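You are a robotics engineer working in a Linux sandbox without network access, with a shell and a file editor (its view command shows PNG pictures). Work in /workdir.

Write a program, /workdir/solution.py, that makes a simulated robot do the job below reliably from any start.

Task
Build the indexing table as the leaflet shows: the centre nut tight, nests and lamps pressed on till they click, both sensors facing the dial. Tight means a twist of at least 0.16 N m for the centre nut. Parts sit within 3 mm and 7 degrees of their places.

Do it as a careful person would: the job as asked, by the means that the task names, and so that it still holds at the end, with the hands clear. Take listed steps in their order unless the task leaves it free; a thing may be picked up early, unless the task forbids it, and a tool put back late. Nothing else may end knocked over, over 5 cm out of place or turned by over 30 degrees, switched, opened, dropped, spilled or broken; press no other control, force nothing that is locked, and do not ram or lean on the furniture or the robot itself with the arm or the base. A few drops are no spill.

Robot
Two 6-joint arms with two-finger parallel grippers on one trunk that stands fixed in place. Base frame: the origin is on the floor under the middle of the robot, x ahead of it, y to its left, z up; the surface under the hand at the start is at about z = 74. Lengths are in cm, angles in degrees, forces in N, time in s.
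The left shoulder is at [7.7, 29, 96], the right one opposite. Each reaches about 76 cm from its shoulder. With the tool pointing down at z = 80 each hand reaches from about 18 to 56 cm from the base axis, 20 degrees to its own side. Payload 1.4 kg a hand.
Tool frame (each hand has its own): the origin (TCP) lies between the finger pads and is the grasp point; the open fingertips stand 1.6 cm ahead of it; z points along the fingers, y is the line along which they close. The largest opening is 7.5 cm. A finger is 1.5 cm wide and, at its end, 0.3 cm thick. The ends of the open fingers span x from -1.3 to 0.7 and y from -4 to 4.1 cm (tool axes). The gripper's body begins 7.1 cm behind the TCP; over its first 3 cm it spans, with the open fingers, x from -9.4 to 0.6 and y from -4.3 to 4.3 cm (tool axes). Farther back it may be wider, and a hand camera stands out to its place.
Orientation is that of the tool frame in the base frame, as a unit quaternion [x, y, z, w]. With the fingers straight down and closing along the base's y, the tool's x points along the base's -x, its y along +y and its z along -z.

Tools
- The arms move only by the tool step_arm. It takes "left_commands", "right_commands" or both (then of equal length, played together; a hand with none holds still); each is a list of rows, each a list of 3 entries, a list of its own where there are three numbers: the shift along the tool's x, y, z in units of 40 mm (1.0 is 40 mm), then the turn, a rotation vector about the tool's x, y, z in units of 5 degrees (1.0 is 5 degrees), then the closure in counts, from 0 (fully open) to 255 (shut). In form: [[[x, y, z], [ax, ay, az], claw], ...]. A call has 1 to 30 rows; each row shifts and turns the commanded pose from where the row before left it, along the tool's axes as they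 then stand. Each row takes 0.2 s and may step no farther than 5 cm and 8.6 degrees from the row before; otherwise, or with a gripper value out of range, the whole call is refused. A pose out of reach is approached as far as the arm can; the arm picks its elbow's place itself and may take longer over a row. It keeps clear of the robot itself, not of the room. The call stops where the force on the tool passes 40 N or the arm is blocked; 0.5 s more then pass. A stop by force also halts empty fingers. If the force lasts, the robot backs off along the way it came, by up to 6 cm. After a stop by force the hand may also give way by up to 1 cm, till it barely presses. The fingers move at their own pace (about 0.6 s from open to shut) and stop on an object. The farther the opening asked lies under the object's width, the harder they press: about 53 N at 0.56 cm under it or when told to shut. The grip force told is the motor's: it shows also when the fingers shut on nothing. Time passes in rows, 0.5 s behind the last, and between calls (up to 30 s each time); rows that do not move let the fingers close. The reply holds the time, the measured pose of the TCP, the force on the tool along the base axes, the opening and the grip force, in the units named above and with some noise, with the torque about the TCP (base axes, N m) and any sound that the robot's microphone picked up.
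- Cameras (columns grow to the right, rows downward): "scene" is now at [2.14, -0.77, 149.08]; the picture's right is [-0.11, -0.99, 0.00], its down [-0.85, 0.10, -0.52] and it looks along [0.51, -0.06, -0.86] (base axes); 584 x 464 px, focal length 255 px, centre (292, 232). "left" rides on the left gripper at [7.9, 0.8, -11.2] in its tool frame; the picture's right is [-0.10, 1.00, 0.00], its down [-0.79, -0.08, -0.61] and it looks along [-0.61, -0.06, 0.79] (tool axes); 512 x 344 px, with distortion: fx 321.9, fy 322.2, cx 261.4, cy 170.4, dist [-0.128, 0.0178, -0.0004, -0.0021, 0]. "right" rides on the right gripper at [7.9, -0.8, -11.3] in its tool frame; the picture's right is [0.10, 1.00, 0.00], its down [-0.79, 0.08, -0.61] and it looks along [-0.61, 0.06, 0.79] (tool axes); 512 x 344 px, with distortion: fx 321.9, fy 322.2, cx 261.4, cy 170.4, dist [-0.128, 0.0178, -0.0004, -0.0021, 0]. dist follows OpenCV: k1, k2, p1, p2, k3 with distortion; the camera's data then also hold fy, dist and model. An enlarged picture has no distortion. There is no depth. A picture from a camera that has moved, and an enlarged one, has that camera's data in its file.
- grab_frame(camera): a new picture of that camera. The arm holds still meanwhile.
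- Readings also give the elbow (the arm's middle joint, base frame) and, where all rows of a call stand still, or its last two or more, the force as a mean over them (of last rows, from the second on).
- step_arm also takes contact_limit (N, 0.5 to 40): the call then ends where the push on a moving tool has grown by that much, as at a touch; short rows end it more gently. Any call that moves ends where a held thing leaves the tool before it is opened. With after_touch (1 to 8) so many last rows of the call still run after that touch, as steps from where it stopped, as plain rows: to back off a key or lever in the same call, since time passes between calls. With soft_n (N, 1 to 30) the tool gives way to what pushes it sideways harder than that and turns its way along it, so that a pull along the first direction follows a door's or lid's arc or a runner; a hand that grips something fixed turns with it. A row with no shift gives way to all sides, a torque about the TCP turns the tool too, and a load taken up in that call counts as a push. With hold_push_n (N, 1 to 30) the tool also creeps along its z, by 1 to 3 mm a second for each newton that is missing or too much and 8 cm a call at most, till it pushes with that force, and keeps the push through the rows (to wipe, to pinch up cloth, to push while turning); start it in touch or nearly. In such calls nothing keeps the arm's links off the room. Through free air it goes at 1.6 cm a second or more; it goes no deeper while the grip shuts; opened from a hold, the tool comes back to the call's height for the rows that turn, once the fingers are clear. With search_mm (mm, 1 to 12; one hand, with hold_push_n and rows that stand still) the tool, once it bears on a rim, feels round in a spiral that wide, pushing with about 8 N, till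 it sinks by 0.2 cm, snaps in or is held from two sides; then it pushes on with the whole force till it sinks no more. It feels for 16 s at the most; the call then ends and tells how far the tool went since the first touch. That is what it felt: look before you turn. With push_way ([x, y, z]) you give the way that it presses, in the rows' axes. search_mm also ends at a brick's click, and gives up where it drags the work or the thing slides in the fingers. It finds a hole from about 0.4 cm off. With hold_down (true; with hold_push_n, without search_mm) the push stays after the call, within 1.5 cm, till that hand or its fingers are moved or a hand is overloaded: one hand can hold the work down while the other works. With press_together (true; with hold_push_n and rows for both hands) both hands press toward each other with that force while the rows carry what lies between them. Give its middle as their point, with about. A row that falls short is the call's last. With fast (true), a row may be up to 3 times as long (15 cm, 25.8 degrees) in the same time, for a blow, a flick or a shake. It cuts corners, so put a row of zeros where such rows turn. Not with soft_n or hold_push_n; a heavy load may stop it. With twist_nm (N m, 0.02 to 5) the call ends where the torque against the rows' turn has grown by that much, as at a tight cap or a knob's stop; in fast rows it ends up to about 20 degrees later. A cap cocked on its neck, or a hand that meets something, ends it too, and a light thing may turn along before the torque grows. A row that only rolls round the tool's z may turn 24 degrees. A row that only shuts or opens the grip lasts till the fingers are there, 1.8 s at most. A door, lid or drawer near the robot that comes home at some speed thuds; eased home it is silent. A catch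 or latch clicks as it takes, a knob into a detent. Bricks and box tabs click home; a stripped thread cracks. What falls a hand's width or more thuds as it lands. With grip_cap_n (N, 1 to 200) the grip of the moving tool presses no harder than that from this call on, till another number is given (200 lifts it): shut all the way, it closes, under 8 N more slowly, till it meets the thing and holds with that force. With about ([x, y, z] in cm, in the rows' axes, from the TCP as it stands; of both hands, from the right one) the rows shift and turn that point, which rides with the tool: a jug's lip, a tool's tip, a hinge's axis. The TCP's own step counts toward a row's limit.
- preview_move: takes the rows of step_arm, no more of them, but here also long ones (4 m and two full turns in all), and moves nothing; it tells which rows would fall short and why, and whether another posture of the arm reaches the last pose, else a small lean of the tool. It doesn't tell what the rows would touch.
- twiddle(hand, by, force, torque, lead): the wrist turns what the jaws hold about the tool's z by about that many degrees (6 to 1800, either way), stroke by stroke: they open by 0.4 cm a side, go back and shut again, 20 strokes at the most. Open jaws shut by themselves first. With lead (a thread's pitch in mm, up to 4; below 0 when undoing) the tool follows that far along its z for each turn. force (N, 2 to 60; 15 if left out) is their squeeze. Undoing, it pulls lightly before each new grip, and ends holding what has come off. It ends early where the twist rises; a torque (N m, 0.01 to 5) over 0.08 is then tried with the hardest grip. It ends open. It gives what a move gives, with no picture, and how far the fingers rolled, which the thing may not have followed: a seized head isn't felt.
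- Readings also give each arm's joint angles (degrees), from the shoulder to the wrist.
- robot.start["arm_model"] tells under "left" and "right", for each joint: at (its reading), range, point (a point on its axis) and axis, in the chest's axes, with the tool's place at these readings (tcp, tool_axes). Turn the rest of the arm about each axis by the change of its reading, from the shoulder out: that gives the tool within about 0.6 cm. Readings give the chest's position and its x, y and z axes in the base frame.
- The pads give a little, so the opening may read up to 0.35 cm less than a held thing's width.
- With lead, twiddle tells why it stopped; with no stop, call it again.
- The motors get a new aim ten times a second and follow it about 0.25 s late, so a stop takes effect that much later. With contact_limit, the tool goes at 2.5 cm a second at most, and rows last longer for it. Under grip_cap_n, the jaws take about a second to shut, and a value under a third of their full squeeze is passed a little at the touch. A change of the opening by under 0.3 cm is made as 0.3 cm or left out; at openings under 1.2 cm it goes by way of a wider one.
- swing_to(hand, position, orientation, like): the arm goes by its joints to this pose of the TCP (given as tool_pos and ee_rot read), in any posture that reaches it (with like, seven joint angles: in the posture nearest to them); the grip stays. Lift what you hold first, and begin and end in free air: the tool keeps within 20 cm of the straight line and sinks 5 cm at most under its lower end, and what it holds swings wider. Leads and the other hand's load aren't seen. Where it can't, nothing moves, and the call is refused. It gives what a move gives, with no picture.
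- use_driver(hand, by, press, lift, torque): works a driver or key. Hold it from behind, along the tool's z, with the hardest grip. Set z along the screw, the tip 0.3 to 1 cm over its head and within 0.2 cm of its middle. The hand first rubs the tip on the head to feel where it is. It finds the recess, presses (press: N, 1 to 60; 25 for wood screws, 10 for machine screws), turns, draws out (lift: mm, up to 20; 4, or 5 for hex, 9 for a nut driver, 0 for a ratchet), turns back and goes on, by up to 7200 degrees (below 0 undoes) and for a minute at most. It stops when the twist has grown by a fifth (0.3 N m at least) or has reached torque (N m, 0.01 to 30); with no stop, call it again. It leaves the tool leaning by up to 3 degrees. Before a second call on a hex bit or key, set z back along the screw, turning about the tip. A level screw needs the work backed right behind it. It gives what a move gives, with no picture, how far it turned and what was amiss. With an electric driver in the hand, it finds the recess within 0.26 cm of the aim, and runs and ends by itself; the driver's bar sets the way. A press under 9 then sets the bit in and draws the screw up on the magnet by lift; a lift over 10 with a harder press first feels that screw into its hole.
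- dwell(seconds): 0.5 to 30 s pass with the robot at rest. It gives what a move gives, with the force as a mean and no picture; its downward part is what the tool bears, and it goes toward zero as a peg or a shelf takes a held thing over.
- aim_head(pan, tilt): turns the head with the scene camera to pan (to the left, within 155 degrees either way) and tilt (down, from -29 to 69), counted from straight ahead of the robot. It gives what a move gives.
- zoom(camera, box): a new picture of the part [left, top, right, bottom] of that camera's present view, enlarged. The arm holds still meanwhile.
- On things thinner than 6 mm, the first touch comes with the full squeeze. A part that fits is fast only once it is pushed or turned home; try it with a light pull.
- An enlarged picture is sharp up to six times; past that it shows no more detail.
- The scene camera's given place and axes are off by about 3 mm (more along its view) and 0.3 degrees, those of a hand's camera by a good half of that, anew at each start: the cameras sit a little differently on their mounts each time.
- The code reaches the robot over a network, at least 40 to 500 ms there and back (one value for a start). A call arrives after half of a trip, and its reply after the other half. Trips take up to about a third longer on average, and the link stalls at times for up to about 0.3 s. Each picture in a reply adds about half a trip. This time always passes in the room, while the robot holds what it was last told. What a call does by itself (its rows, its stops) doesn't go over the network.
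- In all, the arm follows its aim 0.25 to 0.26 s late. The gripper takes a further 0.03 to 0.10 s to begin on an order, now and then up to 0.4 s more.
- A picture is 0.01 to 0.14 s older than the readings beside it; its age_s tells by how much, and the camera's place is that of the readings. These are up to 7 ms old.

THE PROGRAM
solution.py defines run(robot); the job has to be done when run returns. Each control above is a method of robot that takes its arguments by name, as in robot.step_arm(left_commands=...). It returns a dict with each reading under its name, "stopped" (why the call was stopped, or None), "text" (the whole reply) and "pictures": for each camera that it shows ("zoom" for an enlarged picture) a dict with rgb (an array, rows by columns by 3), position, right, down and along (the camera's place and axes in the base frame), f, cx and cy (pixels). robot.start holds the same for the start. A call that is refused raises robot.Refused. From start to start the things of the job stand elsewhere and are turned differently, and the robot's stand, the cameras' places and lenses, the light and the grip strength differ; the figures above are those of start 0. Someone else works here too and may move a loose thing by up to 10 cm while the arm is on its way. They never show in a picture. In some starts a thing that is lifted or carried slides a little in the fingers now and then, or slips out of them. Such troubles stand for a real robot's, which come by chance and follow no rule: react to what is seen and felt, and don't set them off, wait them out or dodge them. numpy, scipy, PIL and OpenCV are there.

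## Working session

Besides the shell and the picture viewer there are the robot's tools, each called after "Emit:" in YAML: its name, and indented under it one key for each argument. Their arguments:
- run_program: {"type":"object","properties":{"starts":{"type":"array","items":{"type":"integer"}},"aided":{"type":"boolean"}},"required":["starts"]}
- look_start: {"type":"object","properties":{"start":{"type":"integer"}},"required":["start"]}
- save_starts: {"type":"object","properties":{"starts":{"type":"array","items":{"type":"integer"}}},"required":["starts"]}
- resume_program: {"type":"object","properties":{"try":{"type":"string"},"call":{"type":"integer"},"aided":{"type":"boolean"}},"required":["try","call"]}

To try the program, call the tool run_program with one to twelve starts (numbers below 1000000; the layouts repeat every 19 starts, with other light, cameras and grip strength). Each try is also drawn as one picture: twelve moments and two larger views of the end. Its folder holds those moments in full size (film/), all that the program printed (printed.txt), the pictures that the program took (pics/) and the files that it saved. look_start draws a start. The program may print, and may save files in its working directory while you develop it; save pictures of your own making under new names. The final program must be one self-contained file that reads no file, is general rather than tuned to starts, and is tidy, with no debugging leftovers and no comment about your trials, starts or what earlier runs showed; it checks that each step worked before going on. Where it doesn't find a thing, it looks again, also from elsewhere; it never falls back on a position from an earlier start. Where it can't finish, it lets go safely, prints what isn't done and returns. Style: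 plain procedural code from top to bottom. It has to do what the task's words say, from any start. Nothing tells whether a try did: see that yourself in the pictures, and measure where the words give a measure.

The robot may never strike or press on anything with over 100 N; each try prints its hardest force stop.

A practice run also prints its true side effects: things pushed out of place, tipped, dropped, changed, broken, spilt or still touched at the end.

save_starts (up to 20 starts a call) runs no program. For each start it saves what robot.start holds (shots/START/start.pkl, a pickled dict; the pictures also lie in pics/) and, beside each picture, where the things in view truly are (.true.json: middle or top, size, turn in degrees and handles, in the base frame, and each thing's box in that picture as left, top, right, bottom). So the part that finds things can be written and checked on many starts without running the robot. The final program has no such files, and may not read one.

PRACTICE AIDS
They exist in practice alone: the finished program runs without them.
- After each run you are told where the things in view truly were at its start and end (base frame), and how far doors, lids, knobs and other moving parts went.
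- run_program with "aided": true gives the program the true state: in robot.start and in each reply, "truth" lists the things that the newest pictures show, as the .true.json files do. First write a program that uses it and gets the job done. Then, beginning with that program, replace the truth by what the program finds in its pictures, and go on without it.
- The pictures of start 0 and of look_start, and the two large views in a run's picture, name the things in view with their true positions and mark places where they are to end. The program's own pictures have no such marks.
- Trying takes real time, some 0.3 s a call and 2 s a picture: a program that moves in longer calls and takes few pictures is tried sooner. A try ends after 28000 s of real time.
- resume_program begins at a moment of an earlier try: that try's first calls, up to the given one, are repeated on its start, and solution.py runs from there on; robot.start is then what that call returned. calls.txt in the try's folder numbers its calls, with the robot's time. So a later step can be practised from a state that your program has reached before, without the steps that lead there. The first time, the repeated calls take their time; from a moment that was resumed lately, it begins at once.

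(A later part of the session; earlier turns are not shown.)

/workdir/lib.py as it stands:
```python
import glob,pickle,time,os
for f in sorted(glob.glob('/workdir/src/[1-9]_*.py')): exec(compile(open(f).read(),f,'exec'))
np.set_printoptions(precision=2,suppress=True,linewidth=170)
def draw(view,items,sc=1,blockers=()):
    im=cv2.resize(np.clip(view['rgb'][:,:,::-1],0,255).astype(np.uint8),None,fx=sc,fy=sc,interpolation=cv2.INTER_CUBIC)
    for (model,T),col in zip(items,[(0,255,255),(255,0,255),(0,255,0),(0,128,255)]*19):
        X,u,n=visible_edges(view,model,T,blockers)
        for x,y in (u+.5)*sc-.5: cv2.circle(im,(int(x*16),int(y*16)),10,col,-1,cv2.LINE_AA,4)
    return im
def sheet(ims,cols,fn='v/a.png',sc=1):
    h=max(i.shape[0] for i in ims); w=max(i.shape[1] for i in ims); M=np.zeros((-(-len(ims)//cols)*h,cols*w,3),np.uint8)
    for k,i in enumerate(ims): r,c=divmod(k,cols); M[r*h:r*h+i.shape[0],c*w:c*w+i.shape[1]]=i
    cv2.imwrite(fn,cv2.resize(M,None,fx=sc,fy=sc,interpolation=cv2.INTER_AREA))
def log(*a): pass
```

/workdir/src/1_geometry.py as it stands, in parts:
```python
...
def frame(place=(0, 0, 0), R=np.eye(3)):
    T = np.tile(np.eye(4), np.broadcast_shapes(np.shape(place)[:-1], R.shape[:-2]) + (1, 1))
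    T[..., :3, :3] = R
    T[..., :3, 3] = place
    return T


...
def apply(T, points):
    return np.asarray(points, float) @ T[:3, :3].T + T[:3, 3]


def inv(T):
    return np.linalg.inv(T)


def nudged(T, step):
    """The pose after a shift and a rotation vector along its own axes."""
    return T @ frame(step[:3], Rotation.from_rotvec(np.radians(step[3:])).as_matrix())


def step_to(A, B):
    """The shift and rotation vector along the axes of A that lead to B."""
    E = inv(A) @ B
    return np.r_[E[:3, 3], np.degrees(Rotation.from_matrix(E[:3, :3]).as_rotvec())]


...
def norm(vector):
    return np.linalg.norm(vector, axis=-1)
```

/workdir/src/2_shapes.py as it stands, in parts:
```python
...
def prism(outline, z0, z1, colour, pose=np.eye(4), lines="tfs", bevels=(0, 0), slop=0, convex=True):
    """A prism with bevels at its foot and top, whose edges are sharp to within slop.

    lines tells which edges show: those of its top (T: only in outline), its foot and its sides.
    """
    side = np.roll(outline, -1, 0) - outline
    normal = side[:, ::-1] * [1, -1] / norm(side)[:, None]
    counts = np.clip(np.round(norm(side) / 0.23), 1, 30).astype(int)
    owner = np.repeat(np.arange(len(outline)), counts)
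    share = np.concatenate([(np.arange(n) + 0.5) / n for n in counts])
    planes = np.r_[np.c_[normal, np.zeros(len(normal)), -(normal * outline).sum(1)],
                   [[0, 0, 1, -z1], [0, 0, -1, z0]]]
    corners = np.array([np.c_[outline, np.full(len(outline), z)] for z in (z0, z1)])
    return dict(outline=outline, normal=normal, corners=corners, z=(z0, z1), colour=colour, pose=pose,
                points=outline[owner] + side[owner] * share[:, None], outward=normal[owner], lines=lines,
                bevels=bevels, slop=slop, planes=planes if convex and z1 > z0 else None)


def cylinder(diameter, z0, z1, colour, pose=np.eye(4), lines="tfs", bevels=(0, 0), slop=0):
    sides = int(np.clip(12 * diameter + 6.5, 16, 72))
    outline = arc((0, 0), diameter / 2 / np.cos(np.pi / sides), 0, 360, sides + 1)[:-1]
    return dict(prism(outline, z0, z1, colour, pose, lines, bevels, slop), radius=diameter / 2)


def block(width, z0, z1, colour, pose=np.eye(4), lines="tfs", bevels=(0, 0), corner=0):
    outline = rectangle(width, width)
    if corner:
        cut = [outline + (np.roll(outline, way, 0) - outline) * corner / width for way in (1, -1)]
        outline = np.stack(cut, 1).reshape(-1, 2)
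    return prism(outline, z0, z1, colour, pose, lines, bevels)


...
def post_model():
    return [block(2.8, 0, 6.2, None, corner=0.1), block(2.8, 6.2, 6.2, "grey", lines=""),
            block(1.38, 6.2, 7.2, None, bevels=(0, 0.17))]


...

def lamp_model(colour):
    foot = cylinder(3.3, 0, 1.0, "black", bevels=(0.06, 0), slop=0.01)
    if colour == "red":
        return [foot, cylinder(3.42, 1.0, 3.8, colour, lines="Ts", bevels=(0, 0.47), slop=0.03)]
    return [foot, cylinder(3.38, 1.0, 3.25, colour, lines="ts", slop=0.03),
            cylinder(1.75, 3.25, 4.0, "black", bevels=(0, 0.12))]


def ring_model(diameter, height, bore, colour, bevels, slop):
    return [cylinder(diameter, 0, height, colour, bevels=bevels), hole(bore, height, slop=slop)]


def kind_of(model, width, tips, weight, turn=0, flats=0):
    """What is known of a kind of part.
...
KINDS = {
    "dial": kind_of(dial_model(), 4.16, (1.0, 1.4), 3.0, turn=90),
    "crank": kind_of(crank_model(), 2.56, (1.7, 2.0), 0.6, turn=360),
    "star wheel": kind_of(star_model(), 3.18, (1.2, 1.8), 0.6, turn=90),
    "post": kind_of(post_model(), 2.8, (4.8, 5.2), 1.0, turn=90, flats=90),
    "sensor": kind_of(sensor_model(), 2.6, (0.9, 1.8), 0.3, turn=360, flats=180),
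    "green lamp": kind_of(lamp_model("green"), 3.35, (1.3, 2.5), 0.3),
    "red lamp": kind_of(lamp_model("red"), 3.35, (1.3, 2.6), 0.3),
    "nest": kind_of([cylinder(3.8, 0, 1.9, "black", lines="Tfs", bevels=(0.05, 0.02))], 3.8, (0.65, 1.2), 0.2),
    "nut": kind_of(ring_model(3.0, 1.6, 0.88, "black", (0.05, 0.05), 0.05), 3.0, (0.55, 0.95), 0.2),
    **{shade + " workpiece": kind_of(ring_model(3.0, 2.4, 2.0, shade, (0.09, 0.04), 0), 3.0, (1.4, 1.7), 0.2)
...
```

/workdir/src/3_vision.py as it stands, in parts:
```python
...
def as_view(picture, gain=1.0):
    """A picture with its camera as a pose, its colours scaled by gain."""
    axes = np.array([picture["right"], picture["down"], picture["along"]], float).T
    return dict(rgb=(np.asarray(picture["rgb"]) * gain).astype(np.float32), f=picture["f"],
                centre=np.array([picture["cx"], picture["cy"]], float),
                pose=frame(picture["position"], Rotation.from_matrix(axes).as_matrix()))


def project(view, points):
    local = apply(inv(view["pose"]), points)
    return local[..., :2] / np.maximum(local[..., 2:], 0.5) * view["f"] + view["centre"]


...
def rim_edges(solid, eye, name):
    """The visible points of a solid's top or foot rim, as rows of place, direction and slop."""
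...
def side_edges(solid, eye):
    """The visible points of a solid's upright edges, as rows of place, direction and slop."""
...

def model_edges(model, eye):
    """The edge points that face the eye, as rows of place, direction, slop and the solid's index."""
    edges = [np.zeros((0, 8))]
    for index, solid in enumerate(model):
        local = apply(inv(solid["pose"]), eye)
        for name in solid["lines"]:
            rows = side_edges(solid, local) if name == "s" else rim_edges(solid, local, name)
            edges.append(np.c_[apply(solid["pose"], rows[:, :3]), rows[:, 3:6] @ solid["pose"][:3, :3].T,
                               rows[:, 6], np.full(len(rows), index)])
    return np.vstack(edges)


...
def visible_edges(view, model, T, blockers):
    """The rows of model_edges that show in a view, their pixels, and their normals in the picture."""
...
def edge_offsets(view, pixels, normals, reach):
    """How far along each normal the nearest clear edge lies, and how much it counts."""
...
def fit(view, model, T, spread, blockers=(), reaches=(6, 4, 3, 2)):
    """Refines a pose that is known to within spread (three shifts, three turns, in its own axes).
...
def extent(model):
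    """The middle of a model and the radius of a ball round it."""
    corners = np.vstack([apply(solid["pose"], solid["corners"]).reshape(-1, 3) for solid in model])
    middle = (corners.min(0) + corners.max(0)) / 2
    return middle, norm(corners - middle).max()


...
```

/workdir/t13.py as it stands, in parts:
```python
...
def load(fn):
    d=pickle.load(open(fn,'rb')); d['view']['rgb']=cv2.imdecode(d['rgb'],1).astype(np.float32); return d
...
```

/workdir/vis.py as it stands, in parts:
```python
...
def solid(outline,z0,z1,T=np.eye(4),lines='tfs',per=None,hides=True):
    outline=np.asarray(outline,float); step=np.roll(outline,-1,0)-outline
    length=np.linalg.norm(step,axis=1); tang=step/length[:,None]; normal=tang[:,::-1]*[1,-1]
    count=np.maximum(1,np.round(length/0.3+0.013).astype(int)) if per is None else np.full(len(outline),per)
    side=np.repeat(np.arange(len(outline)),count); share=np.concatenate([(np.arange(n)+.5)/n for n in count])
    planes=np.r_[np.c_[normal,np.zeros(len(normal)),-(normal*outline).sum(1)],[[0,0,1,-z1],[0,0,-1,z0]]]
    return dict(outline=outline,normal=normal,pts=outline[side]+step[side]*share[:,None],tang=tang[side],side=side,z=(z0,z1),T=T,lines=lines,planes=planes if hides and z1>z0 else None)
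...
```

```bash
cd /workdir; cat > t25.py <<'E'
exec(open('lib.py').read())
import sys
if not os.path.exists('v/seated.pkl'):
    L=[]
    for fn in sorted(glob.glob('runs/03[01]_start*/f/*.pkl')):
        d=pickle.load(open(fn,'rb'))
        if tuple(d['spread'][:3])==(0.1,0.1,0.3): L.append((fn,d))
    pickle.dump(L,open('v/seated.pkl','wb'))
L=pickle.load(open('v/seated.pkl','rb')); R={}
for fn,d in L:
    k=d['name']
    if k=='model':
        k=next(n for n,v in KINDS.items() if len(v.model)==len(d['model']) and v.model[0]['colour']==d['model'][0]['colour'] and abs(v.model[0]['z'][1]-d['model'][0]['z'][1])<.05)
    if len(sys.argv)>1 and sys.argv[1] not in k: continue
    view=dict(d['view'],rgb=cv2.imdecode(d['rgb'],1).astype(np.float32)); K=KINDS[k]
    f=fit(view,K.model,d['pose'],(.6,.6,.5,.3,.3,5 if K.turn else .01),d['blockers'],(6,4,3,3))
    mid=extent(K.model)[0]; p=apply(d['T'],mid); ray=p-view['pose'][:3,3]; dist=norm(ray); ray/=dist
    side=np.cross(ray,(0,0,1)); side/=norm(side); up=np.cross(side,ray)
    e=apply(f['pose'],mid)-p
    if f['share']>.55: R.setdefault(k.split()[-1] if 'work' in k else k,[]).append((100*e@ray/dist,e@up,e@side,f['share'],dist,np.degrees(np.arccos(-ray[2]))))
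for k,v in R.items():
    v=np.array(v); print('%-11s n %2d depth%% %5.2f +- %.2f  up %5.2f +- %.2f side %5.2f +- %.2f share %.2f dist %.1f'%(k,len(v),np.median(v[:,0]),v[:,0].std(),np.median(v[:,1]),v[:,1].std(),np.median(v[:,2]),v[:,2].std(),v[:,3].mean(),v[:,4].mean()),'slope/30deg',np.polyfit(v[:,5],v[:,:2],1)[0]*30)
E
python3 t25.py
```

```text
tall bush   n 17 depth%  0.18 +- 0.31  up -0.00 +- 0.01 side -0.01 +- 0.01 share 0.99 dist 16.7 slope/30deg [-0.47  0.01]
short bush  n 17 depth% -0.23 +- 0.34  up  0.01 +- 0.03 side -0.02 +- 0.02 share 0.98 dist 17.2 slope/30deg [ 0.34 -0.08]
crank       n 17 depth% -0.20 +- 0.12  up  0.01 +- 0.01 side -0.01 +- 0.02 share 0.85 dist 17.4 slope/30deg [-0.11 -0.01]
star wheel  n 17 depth% -0.07 +- 0.26  up -0.00 +- 0.03 side -0.02 +- 0.02 share 0.86 dist 16.7 slope/30deg [-0.83 -0.03]
dial        n 17 depth% -0.10 +- 0.17  up -0.00 +- 0.02 side -0.00 +- 0.01 share 0.87 dist 17.0 slope/30deg [0.01 0.  ]
nut         n  9 depth% -0.55 +- 0.36  up  0.00 +- 0.03 side -0.02 +- 0.02 share 0.78 dist 16.4 slope/30deg [-0.56 -0.04]
nest        n 59 depth%  0.78 +- 0.32  up  0.02 +- 0.03 side -0.01 +- 0.03 share 0.99 dist 16.6 slope/30deg [0.53 0.01]
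workpiece   n 32 depth%  0.15 +- 0.44  up  0.03 +- 0.02 side -0.01 +- 0.02 share 0.99 dist 17.1 slope/30deg [0.62 0.02]
post        n 16 depth%  0.39 +- 0.19  up  0.01 +- 0.04 side -0.02 +- 0.02 share 0.87 dist 17.6 slope/30deg [-0.22  0.01]
sensor      n 16 depth%  0.18 +- 0.27  up  0.02 +- 0.02 side -0.02 +- 0.01 share 0.83 dist 16.6 slope/30deg [ 0.46 -0.03]
green lamp  n 14 depth% -2.03 +- 0.50  up -0.02 +- 0.08 side -0.03 +- 0.01 share 0.86 dist 16.6 slope/30deg [-0.4   0.09]
red lamp    n 14 depth% -1.54 +- 0.81  up -0.02 +- 0.05 side -0.03 +- 0.01 share 0.95 dist 16.5 slope/30deg [-0.34 -0.02]
```

```bash
cd /workdir && cat > t26.py <<'E'
exec(open('lib.py').read())
L=pickle.load(open('v/seated.pkl','rb')); ims=[]
for k in('green lamp','red lamp'):
    M=[d for fn,d in L if d['name']==k]; M.sort(key=lambda d:d['view']['pose'][2,2])
    for d in (M[0],M[len(M)//2],M[-1]):
        view=dict(d['view'],rgb=cv2.imdecode(d['rgb'],1).astype(np.float32),centre=d['view']['centre']-.5)
        view['rgb']=255*(view['rgb']/255)**.6
        ims.append(draw(view,[(KINDS[k].model,d['T'])],1.7)[:,130:-130])
sheet(ims,3)
E
python3 t26.py
```

```text
(no output)
```

View /workdir/v/a.png

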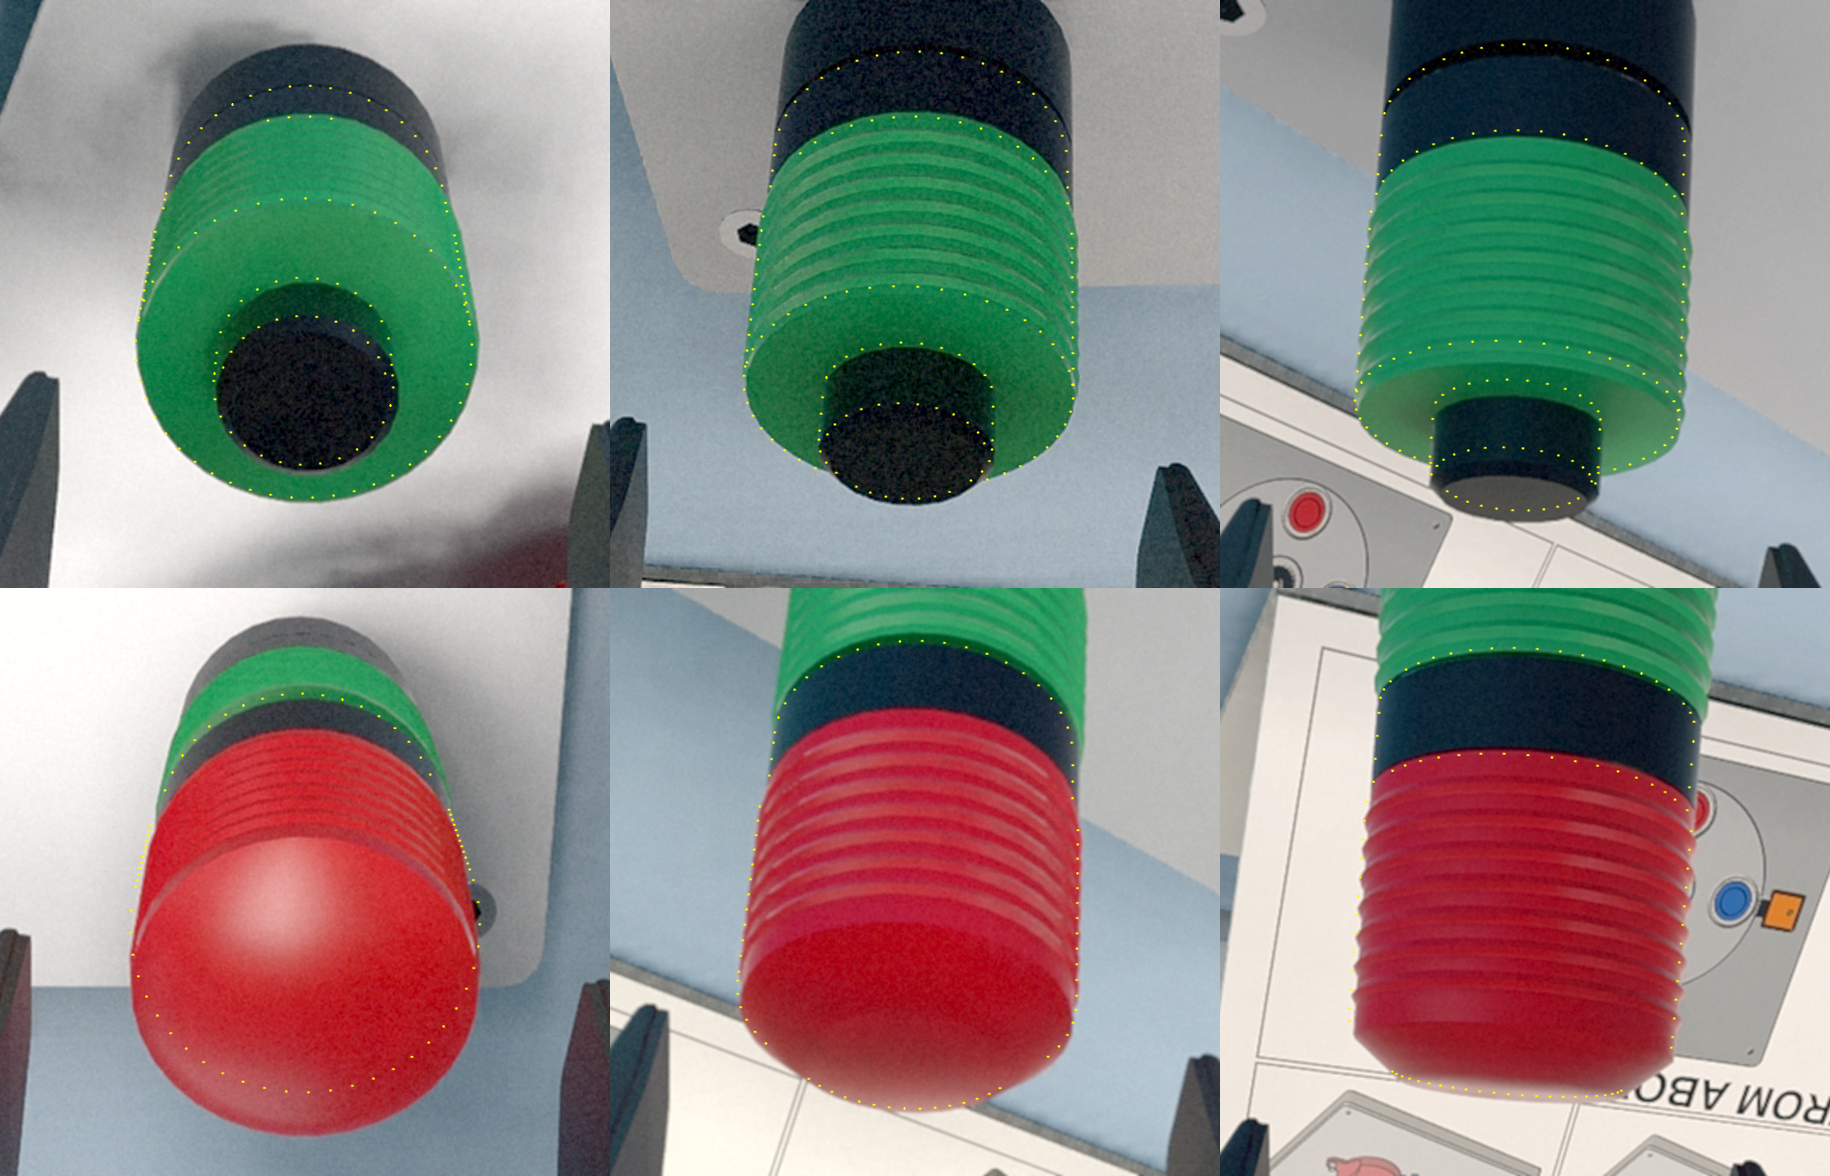

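```bash
cd /workdir && grep -H "SEATED.*lamp" runs/03[01]_start*/log.txt | sed 's/runs.//;s/.log.txt:\[[0-9 ]*\]//' | cut -c1-120; cat > t27.py <<'E'
exec(open('lib.py').read())
L=pickle.load(open('v/seated.pkl','rb'))
M=[(fn,d) for fn,d in L if d['name']=='red lamp']; M.sort(key=lambda d:d[1]['view']['pose'][2,2])
for fn,d in M: print(fn,apply(inv(d['T']),d['view']['pose'][:3,3]))
E
python3 t27.py; tail -22 runs/030_start6/log.txt | cut -c1-200
```

```text
030_start1   SEATED green lamp [-0.04 -0.02  0.03 -0.51  0.17  0.  ] 0.765 149
030_start1   SEATED red lamp [-0.04 -0.    0.07 -0.1  -0.04 -0.  ] 0.922 77
030_start11   SEATED green lamp [-0.09  0.01  0.04 -0.18 -0.17  0.  ] 0.872 148
030_start11   SEATED red lamp [-0.14 -0.03  0.11 -0.16 -0.22 -0.  ] 0.961 77
030_start13   SEATED green lamp [-0.06 -0.03  0.05 -0.39 -0.14  0.  ] 0.811 143
030_start13   SEATED red lamp [-0.04 -0.03  0.07 -0.11 -0.1  -0.  ] 0.87 77
030_start15   SEATED green lamp [-0.01 -0.01  0.08 -0.42 -0.11 -0.  ] 0.701 154
030_start15   SEATED red lamp [-0.    0.06  0.02 -0.04 -0.09  0.  ] 0.734 79
030_start4   SEATED green lamp [-0.03 -0.01  0.05 -0.48 -0.01  0.  ] 0.745 145
030_start4   SEATED red lamp [-0.11  0.05  0.05 -0.28  0.08 -0.  ] 1.0 77
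030_start6   SEATED green lamp [-0.02  0.07  0.11 -0.16 -0.17  0.  ] 0.852 142
030_start6   SEATED red lamp [ 0.01 -0.06 -0.06  0.23  0.1   0.  ] 0.923 52
030_start8   SEATED green lamp [ 0.01  0.01 -0.19 -0.37 -0.01  0.  ] 0.915 130
030_start8   SEATED red lamp [-0.04  0.01  0.06 -0.07 -0.05  0.  ] 0.908 76
030_start9   SEATED green lamp [-0.02  0.04  0.05  0.09  0.31 -0.  ] 0.91 144
030_start9   SEATED red lamp [ 0.05 -0.08  0.14  0.1  -0.45  0.  ] 0.986 73
031_start1   SEATED green lamp [-0.08 -0.04  0.12 -0.08 -0.18  0.  ] 0.799 149
031_start1   SEATED red lamp [-0.06 -0.02  0.19 -0.04 -0.12  0.  ] 0.921 76
031_start11   SEATED green lamp [-0.08 -0.01  0.09 -0.12 -0.14  0.  ] 0.833 150
031_start11   SEATED red lamp [-0.14 -0.01  0.08 -0.1  -0.07 -0.  ] 1.0 77
031_start13   SEATED green lamp [-0.02 -0.01  0.14 -0.24 -0.12 -0.  ] 0.714 154
031_start13   SEATED red lamp [-0.07 -0.02  0.22 -0.07 -0.1   0.  ] 0.895 76
031_start15   SEATED green lamp [-0.04 -0.04  0.08 -0.38  0.04  0.  ] 0.742 155
031_start15   SEATED red lamp [-0.01  0.02 -0.06 -0.28  0.22 -0.  ] 0.878 74
031_start6   SEATED green lamp [ 0.01 -0.07  0.18  0.09 -0.08 -0.  ] 0.958 142
031_start6   SEATED red lamp [ 0.    0.04  0.09 -0.1   0.19 -0.  ] 0.822 73
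031_start8   SEATED green lamp [-0.07  0.04  0.02  0.06  0.06 -0.  ] 0.773 150
031_start8   SEATED red lamp [-0.01  0.01 -0.02 -0.12 -0.   -0.  ] 0.873 55
runs/030_start6/f/306.pkl [-0.33  5.41 18.61]
runs/031_start6/f/219.pkl [-0.15  8.05 17.53]
runs/030_start9/f/308.pkl [ 5.62 -6.05 17.57]
runs/030_start4/f/270.pkl [-11.22   3.44  13.52]
runs/030_start11/f/303.pkl [-11.45  -4.95  13.14]
runs/031_start11/f/236.pkl [-12.27  -2.9   12.69]
runs/030_start1/f/296.pkl [-12.26  -2.86  12.12]
runs/030_start13/f/284.pkl [-10.71  -6.72  12.12]
runs/031_start13/f/215.pkl [-10.38  -6.77  12.63]
runs/031_start1/f/229.pkl [-10.5   -7.01  12.09]
runs/030_start8/f/263.pkl [-12.12  -4.01  12.15]
runs/031_start8/f/215.pkl [-12.54  -4.13  11.98]
runs/030_start15/f/266.pkl [-14.53  -0.65   6.87]
runs/031_start15/f/225.pkl [-14.01  -4.44   5.74]
[872 1706]   hover 11 [-0.35  0.08  1.27 -0.17 -0.18  4.99]
[873 1708]   sink 0.55 [ 0.04  0.05  0.97  0.13  0.01 -0.01]
[875 1712]    fit 302 red lamp share 0.98 n 44 [ 0.   -0.   -0.01  0.   -0.07 -0.  ]
[875 1712]    fit 303 red lamp share 0.85 n 47 [-0.02 -0.    0.01  0.   -0.77 -0.  ]
[875 1712]   hold [ 0.   -0.   -0.01  0.   -0.07 -0.  ] 0.977 loose [ 0.01 -0.01  0.01 -0.19 -0.74  0.  ] 0.851 
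[876 1712]    fit 304 model share 0.80 n 453 [-0.05 -0.02 -0.09  0.05  0.07  0.1 ]
[877 1717]   hover 12 [-0.07 -0.41  1.29 -0.4  -0.04 -0.06]
[878 1719]   sink 0.55 [ 0.01  0.01  0.9   0.   -0.09 -0.03]
[883 1730]    step_arm r 5  F [-0.2, 0.5, 3.2] gap 3.23 56.2 stopped in row 5 (right hand): the arm was blocked; the commanded pose is now the measured one 
[884 1730]   click False right [3.9, -0.3, 1.0]
[887 1736]   pull 1.77
[888 1740]   hover 13 [ 0.19 -0.02  1.37 -0.02 -0.04  0.11]
[889 1742]   sink 0.55 [-0.07 -0.03  0.57 -0.07 -0.17  0.11]
[894 1753]    step_arm r 5  F [-0.2, -0.2, 2.8] gap 3.23 55.5 stopped in row 5 (right hand): the arm was blocked; the commanded pose is now the measured one 
[895 1754]   click False right [-3.5, 0.8, -2.5]
[898 1760]   pull 0.18
[898 1760]   HOME red lamp 13 [ 0.33 -0.08  0.33 -0.06 -0.28 -0.04]
[902 1763]    fit 305 model share 0.83 n 524 [-0.   -0.03  0.02  0.2   0.01 -0.04]
[903 1763]    fit 306 red lamp share 0.92 n 52 [ 0.01 -0.06 -0.06  0.23  0.1   0.  ]
[903 1763]   SEATED red lamp [ 0.01 -0.06 -0.06  0.23  0.1   0.  ] 0.923 52
[903 1763] checkpoint end call 903
[908 1770] END 20 real 1667.283
```

```bash
cd /workdir && python3 - <<'E'
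s=open('src/3_vision.py').read()
s=s.replace('''centre=np.array([picture["cx"], picture["cy"]], float),''','''centre=np.array([picture["cx"], picture["cy"]]) - 0.5,''')
s=s.replace('''def model_edges(model, eye):''','''def dome_edges(solid, eye):
    """The outline of a dome that spans a solid's foot, as rows of place, direction and slop."""
    radius, (z0, z1), outward = solid["span"] / 2, solid["z"], solid["outward"]
    out, up = outward @ eye[:2], (eye[2] - z0) * radius / (z1 - z0)
    rise = np.arctan2(up, out) - np.arccos(np.minimum(1, radius / np.hypot(out, up)))
    points = np.c_[radius * np.cos(rise)[:, None] * outward, z0 + (z1 - z0) * np.sin(np.maximum(rise, 0))]
    along = np.roll(points, 1, 0) - np.roll(points, -1, 0)
    return np.c_[points, along / norm(along)[:, None], np.full(len(points), solid["slop"])][rise > 0]


def model_edges(model, eye):''')
s=s.replace('''            rows = side_edges(solid, local) if name == "s" else rim_edges(solid, local, name)
''','''            rows = rim_edges(solid, local, name) if name in "Ttf" else {"s": side_edges, "d": dome_edges}[name](solid, local)
''')
open('src/3_vision.py','w').write(s)
E
cat > t28.py <<'E'
exec(open('lib.py').read())
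import sys
from scipy.spatial import cKDTree
L=pickle.load(open('v/seated.pkl','rb'))
def lamp(c,dc,hc,db,hb,dr,*r):
    m=[cylinder(dc,0,hc,'black',lines='fs',slop=.01),cylinder(db,hc,hb,c,lines='ft' if c=='green' else 'f'),cylinder(dr,hc+.3,hb-.25,c,lines='s',slop=.03)]
    if c=='green': return m+[cylinder(r[0],hb,r[1],'black',bevels=(0,r[2]))]
    return m+[dict(cylinder(2.6,r[0],r[1],c,lines='d',slop=.03),span=r[2])]
CASES={'green lamp':(lambda p:lamp('green',*p),[3.36,1.02,3.38,3.28,3.46,1.78,4.0,.12]),
 'red lamp':(lambda p:lamp('red',*p),[3.36,1.02,3.38,3.28,3.46,3.2,4.0,3.4]),
 'nest':(lambda p:[cylinder(p[0],0,p[1],'black',lines='Tfs',bevels=(p[2],p[3]))],[3.78,1.9,.05,.02])}
for k,(make,p) in CASES.items():
    M=[(fn,d) for fn,d in L if d['name']==k and '030_start6/f/306' not in fn]
    if k=='nest': M=M[::2]
    V=[dict(d['view'],rgb=cv2.imdecode(d['rgb'],1).astype(np.float32),centre=d['view']['centre']-.5) for fn,d in M]
    Ts=[]
    for (fn,d),v in zip(M,V):
        ray=v['pose'][:3,:2]@np.array([.5,.5])*norm(d['T'][:3,3]-v['pose'][:3,3])/322; Ts.append(frame(ray)@d['T'])
    p=np.array(p); P=list(Ts); prior=np.array([.025,.025,.08 if 'lamp' in k else .05,.3,.3,.01]); p0=p.copy()
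    for it in range(4):
        A=np.diag(1/np.full(len(p),.15)**2); b=(p0-p)/.15**2; sh=[]; Z=[]
        for i,((fn,d),v) in enumerate(zip(M,V)):
            T=P[i]; e,u,n=visible_edges(v,make(p),T,d['blockers']); off,w=edge_offsets(v,u,n,[8,6,4,4][it]); cols=[]
            for j in range(len(p)):
                q=p.copy(); q[j]+=.01; e2,u2,n2=visible_edges(v,make(q),T,d['blockers']); dd,ix=cKDTree(np.c_[u2,e2[:,7]*100]).query(np.c_[u,e[:,7]*100]); cols.append(np.where(dd<3,((u2[ix]-u)*n).sum(1),0)/.01)
            Jp=np.array(cols).T; J=np.array([((project(v,apply(nudged(T,1e-3*a),e[:,:3]))-u)*n).sum(1) for a in np.eye(6)]).T/1e-3
            sc=[4,2.5,1.5,1.5][it]; t=w/(1+(off/sc)**2)**2/(2*sc)**2; H=J.T@(t[:,None]*J)+np.diag(prior**-2); g=J.T@(t*off)-prior**-2*step_to(Ts[i],T); C=Jp.T@(t[:,None]*J)
            A+=Jp.T@(t[:,None]*Jp)-C@np.linalg.solve(H,C.T); b+=Jp.T@(t*off)-C@np.linalg.solve(H,g); Z.append((H,g,C)); sh.append(np.mean((w>0)&(abs(off)<1.5)))
        dp=np.linalg.solve(A,b); p=p+dp
        P=[nudged(T,np.linalg.solve(H,g-C.T@dp)) for T,(H,g,C) in zip(P,Z)]
        print(k,np.round(p,3).tolist(),np.mean(sh).round(2))
    print('  pose res',np.mean([step_to(a,b) for a,b in zip(Ts,P)],0),np.std([step_to(a,b) for a,b in zip(Ts,P)],0))
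E
python3 t28.py
```

```text
green lamp [3.392, 1.0, 3.394, 3.261, 3.471, 1.751, 3.98, 0.032] 0.46
green lamp [3.395, 0.98, 3.395, 3.259, 3.473, 1.748, 3.973, 0.002] 0.65
green lamp [3.395, 0.968, 3.393, 3.259, 3.474, 1.748, 3.973, -0.007] 0.71
green lamp [3.395, 0.959, 3.392, 3.258, 3.474, 1.749, 3.972, -0.012] 0.74
  pose res [-0.    0.01 -0.   -0.02  0.   -0.  ] [0.01 0.01 0.03 0.06 0.06 0.  ]
red lamp [3.385, 1.02, 3.411, 3.28, 3.457, 3.232, 4.001, 3.424] 0.53
red lamp [3.387, 1.007, 3.416, 3.28, 3.456, 3.248, 4.002, 3.429] 0.64
red lamp [3.386, 0.996, 3.416, 3.28, 3.457, 3.255, 4.005, 3.432] 0.71
red lamp [3.387, 1.0, 3.417, 3.28, 3.457, 3.275, 4.012, 3.431] 0.75
  pose res [-0.    0.   -0.01 -0.01  0.    0.  ] [0.01 0.01 0.04 0.04 0.04 0.  ]
nest [3.771, 1.918, 0.05, 0.043] 0.6
nest [3.77, 1.923, 0.067, 0.05] 0.77
nest [3.77, 1.922, 0.063, 0.049] 0.89
nest [3.77, 1.923, 0.062, 0.051] 0.93
  pose res [ 0.    0.    0.   -0.    0.01  0.  ] [0.01 0.02 0.02 0.04 0.02 0.  ]
```

```bash
cd /workdir && python3 - <<'E'
s=open('src/2_shapes.py').read()
a=s.index('def lamp_model'); b=s.index('def ring_model')
s=s[:a]+'''def lamp_model(colour):
    model = [cylinder(3.39, 0, 0.98, "black", lines="fs", slop=0.01),
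             cylinder(3.4, 0.98, 3.26, colour, lines="f" if colour == "red" else "ft"),
             cylinder(3.465, 1.3, 3.0, colour, lines="s", slop=0.03)]
    if colour == "red":
        return model + [dict(cylinder(2.6, 3.26, 4.0, colour, lines="d", slop=0.03), span=3.43)]
    return model + [cylinder(1.75, 3.26, 3.98, "black", bevels=(0, 0.03))]


'''+s[b:]
s=s.replace('kind_of([cylinder(3.8, 0, 1.9, "black", lines="Tfs", bevels=(0.05, 0.02))], 3.8,','kind_of([cylinder(3.77, 0, 1.92, "black", lines="Tfs", bevels=(0.06, 0.05))], 3.8,')
s=s.replace('ring_model(3.0, 1.6, 0.88,','ring_model(3.015, 1.6, 0.88,').replace('[block(2.8, 0, 6.2, None, corner=0.1)','[block(2.79, 0, 6.2, None, corner=0.1)')
s=s.replace('lamp_model("green"), 3.35','lamp_model("green"), 3.4').replace('lamp_model("red"), 3.35','lamp_model("red"), 3.4')
s=s.replace("lines tells which edges show: those of its top (T: only in outline), its foot and its sides.","lines tells which edges show: those of its top (T: only in outline), foot, sides and dome.")
open('src/2_shapes.py','w').write(s)
s=open('t25.py').read()
s=s.replace("K=KINDS[k]\n","K=KINDS[k]; view['centre']=view['centre']-.5; d['T']=frame(view['pose'][:3,:2]@np.array([.5,.5])*17/322)@d['T']\n")
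open('t25.py','w').write(s)
E
python3 t25.py
```

```text
tall bush   n 17 depth%  0.21 +- 0.31  up -0.02 +- 0.01 side  0.01 +- 0.01 share 0.99 dist 16.7 slope/30deg [-0.45  0.01]
short bush  n 17 depth% -0.21 +- 0.12  up -0.01 +- 0.04 side  0.00 +- 0.02 share 0.98 dist 17.2 slope/30deg [-0.2 -0.1]
crank       n 17 depth% -0.19 +- 0.11  up  0.00 +- 0.01 side -0.00 +- 0.02 share 0.85 dist 17.4 slope/30deg [-0.11 -0.01]
star wheel  n 17 depth% -0.09 +- 0.27  up -0.01 +- 0.03 side -0.01 +- 0.02 share 0.86 dist 16.7 slope/30deg [-0.86 -0.03]
dial        n 17 depth% -0.14 +- 0.18  up -0.01 +- 0.02 side -0.00 +- 0.01 share 0.87 dist 17.0 slope/30deg [-0.04  0.  ]
nut         n  9 depth% -0.04 +- 0.34  up -0.01 +- 0.03 side -0.00 +- 0.02 share 0.80 dist 16.4 slope/30deg [-0.48 -0.04]
nest        n 59 depth%  0.02 +- 0.35  up  0.00 +- 0.03 side  0.00 +- 0.03 share 0.99 dist 16.5 slope/30deg [0.56 0.  ]
workpiece   n 32 depth%  0.24 +- 0.44  up  0.01 +- 0.02 side  0.01 +- 0.02 share 0.99 dist 17.1 slope/30deg [0.64 0.02]
post        n 16 depth%  0.13 +- 0.21  up -0.03 +- 0.05 side -0.00 +- 0.02 share 0.87 dist 17.6 slope/30deg [-0.24 -0.01]
sensor      n 16 depth%  0.22 +- 0.30  up -0.00 +- 0.02 side  0.00 +- 0.01 share 0.83 dist 16.6 slope/30deg [ 0.52 -0.03]
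green lamp  n 14 depth% -0.23 +- 0.35  up -0.03 +- 0.08 side -0.01 +- 0.01 share 0.84 dist 16.6 slope/30deg [-0.07  0.09]
red lamp    n 14 depth% -0.26 +- 0.55  up -0.02 +- 0.07 side -0.01 +- 0.01 share 0.94 dist 16.5 slope/30deg [ 0.12 -0.06]
```

```bash
cd /workdir; for s in 1 4 6 8 9 10 11 14; do grep -B4 -A1 "TROUBLE.*\(isn't\|moved\|slipped\)" runs/030_start$s/log.txt | grep "look\|TROUB\|CARRY" | cut -c1-140| sed "s/^/$s /"; grep "SURVEY" runs/030_start$s/log.txt | grep -v "new: \[\]" | cut -c1-200; done; awk '/CARRY sensor -> left/{f=1} f{print} /TROUBLE left/{exit}' runs/030_start11/log.txt | grep -v "fit " | cut -c1-150 | head -24; grep -B14 -A8 "force on the tool" runs/030_start15/log.txt | grep -v "fit " | cut -c1-150
```

```text
1 [146 261] CARRY star wheel -> star wheel left tilt -0.0 cost 0.6 from [41.74 55.83]
1 [150 273]   look star wheel 0.119 0.296 [ 0.34 -0.65 -0.07] -3.962
1 [150 273] TROUBLE star wheel it isn't where it was
[163 279] SURVEY 20 0.777 new: [('star wheel', array([47.84, 50.87]))]
4 [71 144] CARRY short bush -> short bush right tilt -0.0 cost 0.6 from [34.25  8.95]
4 [74 153]   look short bush 0.092 0.157 [ 1.34  0.51 -0.98] 0.0
4 [74 153] TROUBLE short bush it isn't where it was
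[90 165] SURVEY 20 0.864 new: [('short bush', array([30.73,  3.79]))]
6 [471 962] CARRY blue workpiece -> blue workpiece right tilt 15.0 cost 0.222 from [ 32.05 -43.18]
6 [474 970]   look blue workpiece 0.074 0.446 [-1.12  1.28  1.35] -0.0
6 [474 970] TROUBLE blue workpiece it isn't where it was
6 [589 1152] CARRY post -> [32. 10.] left tilt -0.0 cost 3.62 from [40.29 29.99]
6 [593 1168]   look post 0.513 0.284 [-1.7   0.44 -1.01] -33.07
6 [593 1168] TROUBLE far post it isn't where it was
6 [606 1175] CARRY post -> [31.  9.] left tilt -0.0 cost 3.62 from [40.24 29.91]
6 [609 1192]   look post 0.654 0.84 [-2.23  0.02 -0.35] 1.252
6 [609 1192] TROUBLE far post it has been moved
[487 978] SURVEY 20 0.461 new: [('post', array([56.07, 38.83])), ('post', array([40.29, 29.99])), ('sensor', array([45., 45.])), ('green lamp', array([33.45, -4.71])), ('blue workpiece', array([ 31.42
8 [162 271]   look dial 0.934 0.879 [-0.34  0.24 -0.11] -0.265
8 [165 276] TROUBLE dial it slipped out of the fingers
8 [180 282] CARRY dial -> dial left tilt 15.0 cost 0.222 from [53.08 26.57]
8 [183 295]   look dial 0.256 0.223 [ 1.38 -1.23  1.59] -15.214
8 [183 295] TROUBLE dial it isn't where it was
[180 282] SURVEY 20 0.745 new: [('dial', array([53.08, 26.57]))]
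[198 303] SURVEY 20 0.754 new: [('dial', array([59.95, 27.77]))]
9 [641 1399] CARRY yellow workpiece -> yellow workpiece right tilt -0.0 cost 0.0 from [ 41.03 -49.4 ]
9 [644 1406]   look yellow workpiece 0.089 0.287 [ 0.94 -1.76  0.94] -0.0
9 [644 1406] TROUBLE yellow workpiece it isn't where it was
[474 1123] SURVEY 20 0.644 new: [('nest', array([ 50.62, -48.17]))]
[659 1411] SURVEY 20 0.478 new: [('yellow workpiece', array([ 42.83, -58.36]))]
10 [130 220]   look star wheel 0.81 0.907 [-0.16  0.2   0.18] 0.134
10 [133 224] TROUBLE star wheel it slipped out of the fingers
10 [304 706] TROUBLE centre nut it slipped out of the fingers
[146 230] SURVEY 20 0.737 new: [('star wheel', array([42.  , 30.31]))]
11 [40 64] CARRY tall bush -> tall bush left tilt 45.0 cost 3.818 from [63.18 -1.03]
11 [43 92]   look tall bush 0.234 0.421 [1.08 0.69 1.66] 0.0
11 [43 92] TROUBLE tall bush it isn't where it was
[56 100] SURVEY 20 0.846 new: [('tall bush', array([60.8 , -8.46]))]
14 [52 96]   look tall bush 0.958 1.0 [-0.15 -0.28  0.15] 0.0
14 [55 102] TROUBLE tall bush it slipped out of the fingers
[915 2146] CARRY sensor -> left sensor left tilt 50.0 cost 3.301 from [64.17 47.26]
[918 2154]   look sensor 0.637 0.628 [-0.14  0.11 -0.06] 1.253
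[920 2156]   look sensor 0.636 0.657 [-0.26 -0.15  0.12] -2.334
[930 2167]   look sensor 0.913 0.657 [-0.38 -0.35  0.18] 0.031
[930 2167]   grip miss [ 0.16  0.19 -0.17] droop [ 0.   -0.09  0.   -0.19 -0.03  0.04]
[931 2168]   turn cost 1.83
[934 2178]   hold [ 0.02  0.03  0.07  0.02  0.16 -0.  ] 0.75 loose [ 0.05  0.05  0.07  0.03  0.11 -0.  ] 0.753 
[935 2178]   carrier left post [ 0.01  0.01  0.01 -0.    0.    0.06] 0.857 112 yaw -0.001
[936 2183]   hover 0 [ 0.09  0.02  1.6   0.01 -0.15  0.04]
[937 2185]   sink 0.596 [ 0.19  0.36  1.32  1.13 -0.51 -0.12]
[938 2189]   hover 1 [ 0.12  0.04  1.56  0.15 -0.18  0.01]
[939 2191]   sink 0.562 [ 0.27  0.39  1.29  1.06 -0.65  0.07]
[940 2196]   hover 2 [ 0.14  0.11  1.56  0.01 -0.27  0.14]
[941 2198]   sink 0.564 [ 0.27  0.43  1.28  1.14 -0.74  0.01]
[943 2202]   hold [ 0.    0.01  0.03  0.01  0.1  -0.  ] 0.397 loose [ 0.15  0.04 -0.19  0.   -0.03  0.  ] 0.733 SLID
[944 2202]   carrier left post [ 0.01  0.    0.01 -0.    0.    0.32] 0.783 120 yaw 0.319
[945 2207]   hover 3 [ 0.17  0.01  1.45  0.09 -0.14  1.4 ]
[946 2209]   sink 0.446 [ 0.18  0.39  1.16  0.85 -0.62  0.31]
[947 2213]   hover 4 [-0.04  0.13  1.55 -0.03 -0.04 -1.4 ]
[948 2215]   sink 0.548 [ 0.04  0.3   1.19  0.76 -0.22  0.11]
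[949 2219]   hover 5 [-0.01 -0.04  1.47  0.08 -0.36  0.03]
[950 2222]   sink 0.466 [ 0.09  0.28  1.2   0.71 -0.47  0.14]
[952 2226]   hold [-0.    0.02 -0.06  0.01  0.03 -0.  ] 0.75 loose [ 0.01  0.03 -0.07  0.03  0.13 -0.  ] 0.737 
[953 2226]   carrier left post [ 0.01  0.    0.01 -0.    0.01  0.  ] 0.832 119 yaw 0.32
[578 1014]   look post 0.831 0.864 [0.18 0.08 0.09] 0.555
[580 1016]   look post 0.757 0.838 [0.22 0.07 0.11] 0.707
[591 1026]   look post 0.754 0.856 [0.23 0.02 0.12] 0.736
[591 1026]   grip miss [ 0.    0.03 -0.05] droop [-0.   -0.13  0.03 -0.16  0.08  0.03]
[592 1027]   turn cost 2.795
[595 1035]   hold [-0.   -0.01  0.01  0.05 -0.21  0.  ] 0.634 loose [-0.03 -0.    0.1   0.06 -1.05  0.  ] 0.676 
[597 1039]   hover 0 [-0.11  0.08  2.09  0.15  0.3  -0.1 ]
[598 1041]    step_arm l 8  F [-2.7, 1.4, -0.4] gap 2.74 52.9 stopped in row 7 (left hand): the force on the tool passed its limit at 40 N (the readin
[599 1042]   sink 1.086 [ 0.23 -0.03  1.46 -0.1  -0.54  0.09]
[600 1044]   sink 0.455 [ 0.32 -0.1   1.34 -0.3  -0.82  0.01]
[601 1048]   hover 1 [ 0.27  0.    2.4  -0.24 -0.31  0.09]
[602 1050]   sink 1.397 [-0.17  0.2   1.4   0.07  0.49  0.02]
[603 1052]   sink 0.404 [-0.08  0.11 -0.16  0.11  0.37  0.04]
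[604 1054]   sink 0.0 [-0.08  0.12 -0.23  0.06  0.25  0.02]
[604 1054]   HOME far post 1 [-0.08  0.12 -0.23  0.06  0.25  0.02]
```

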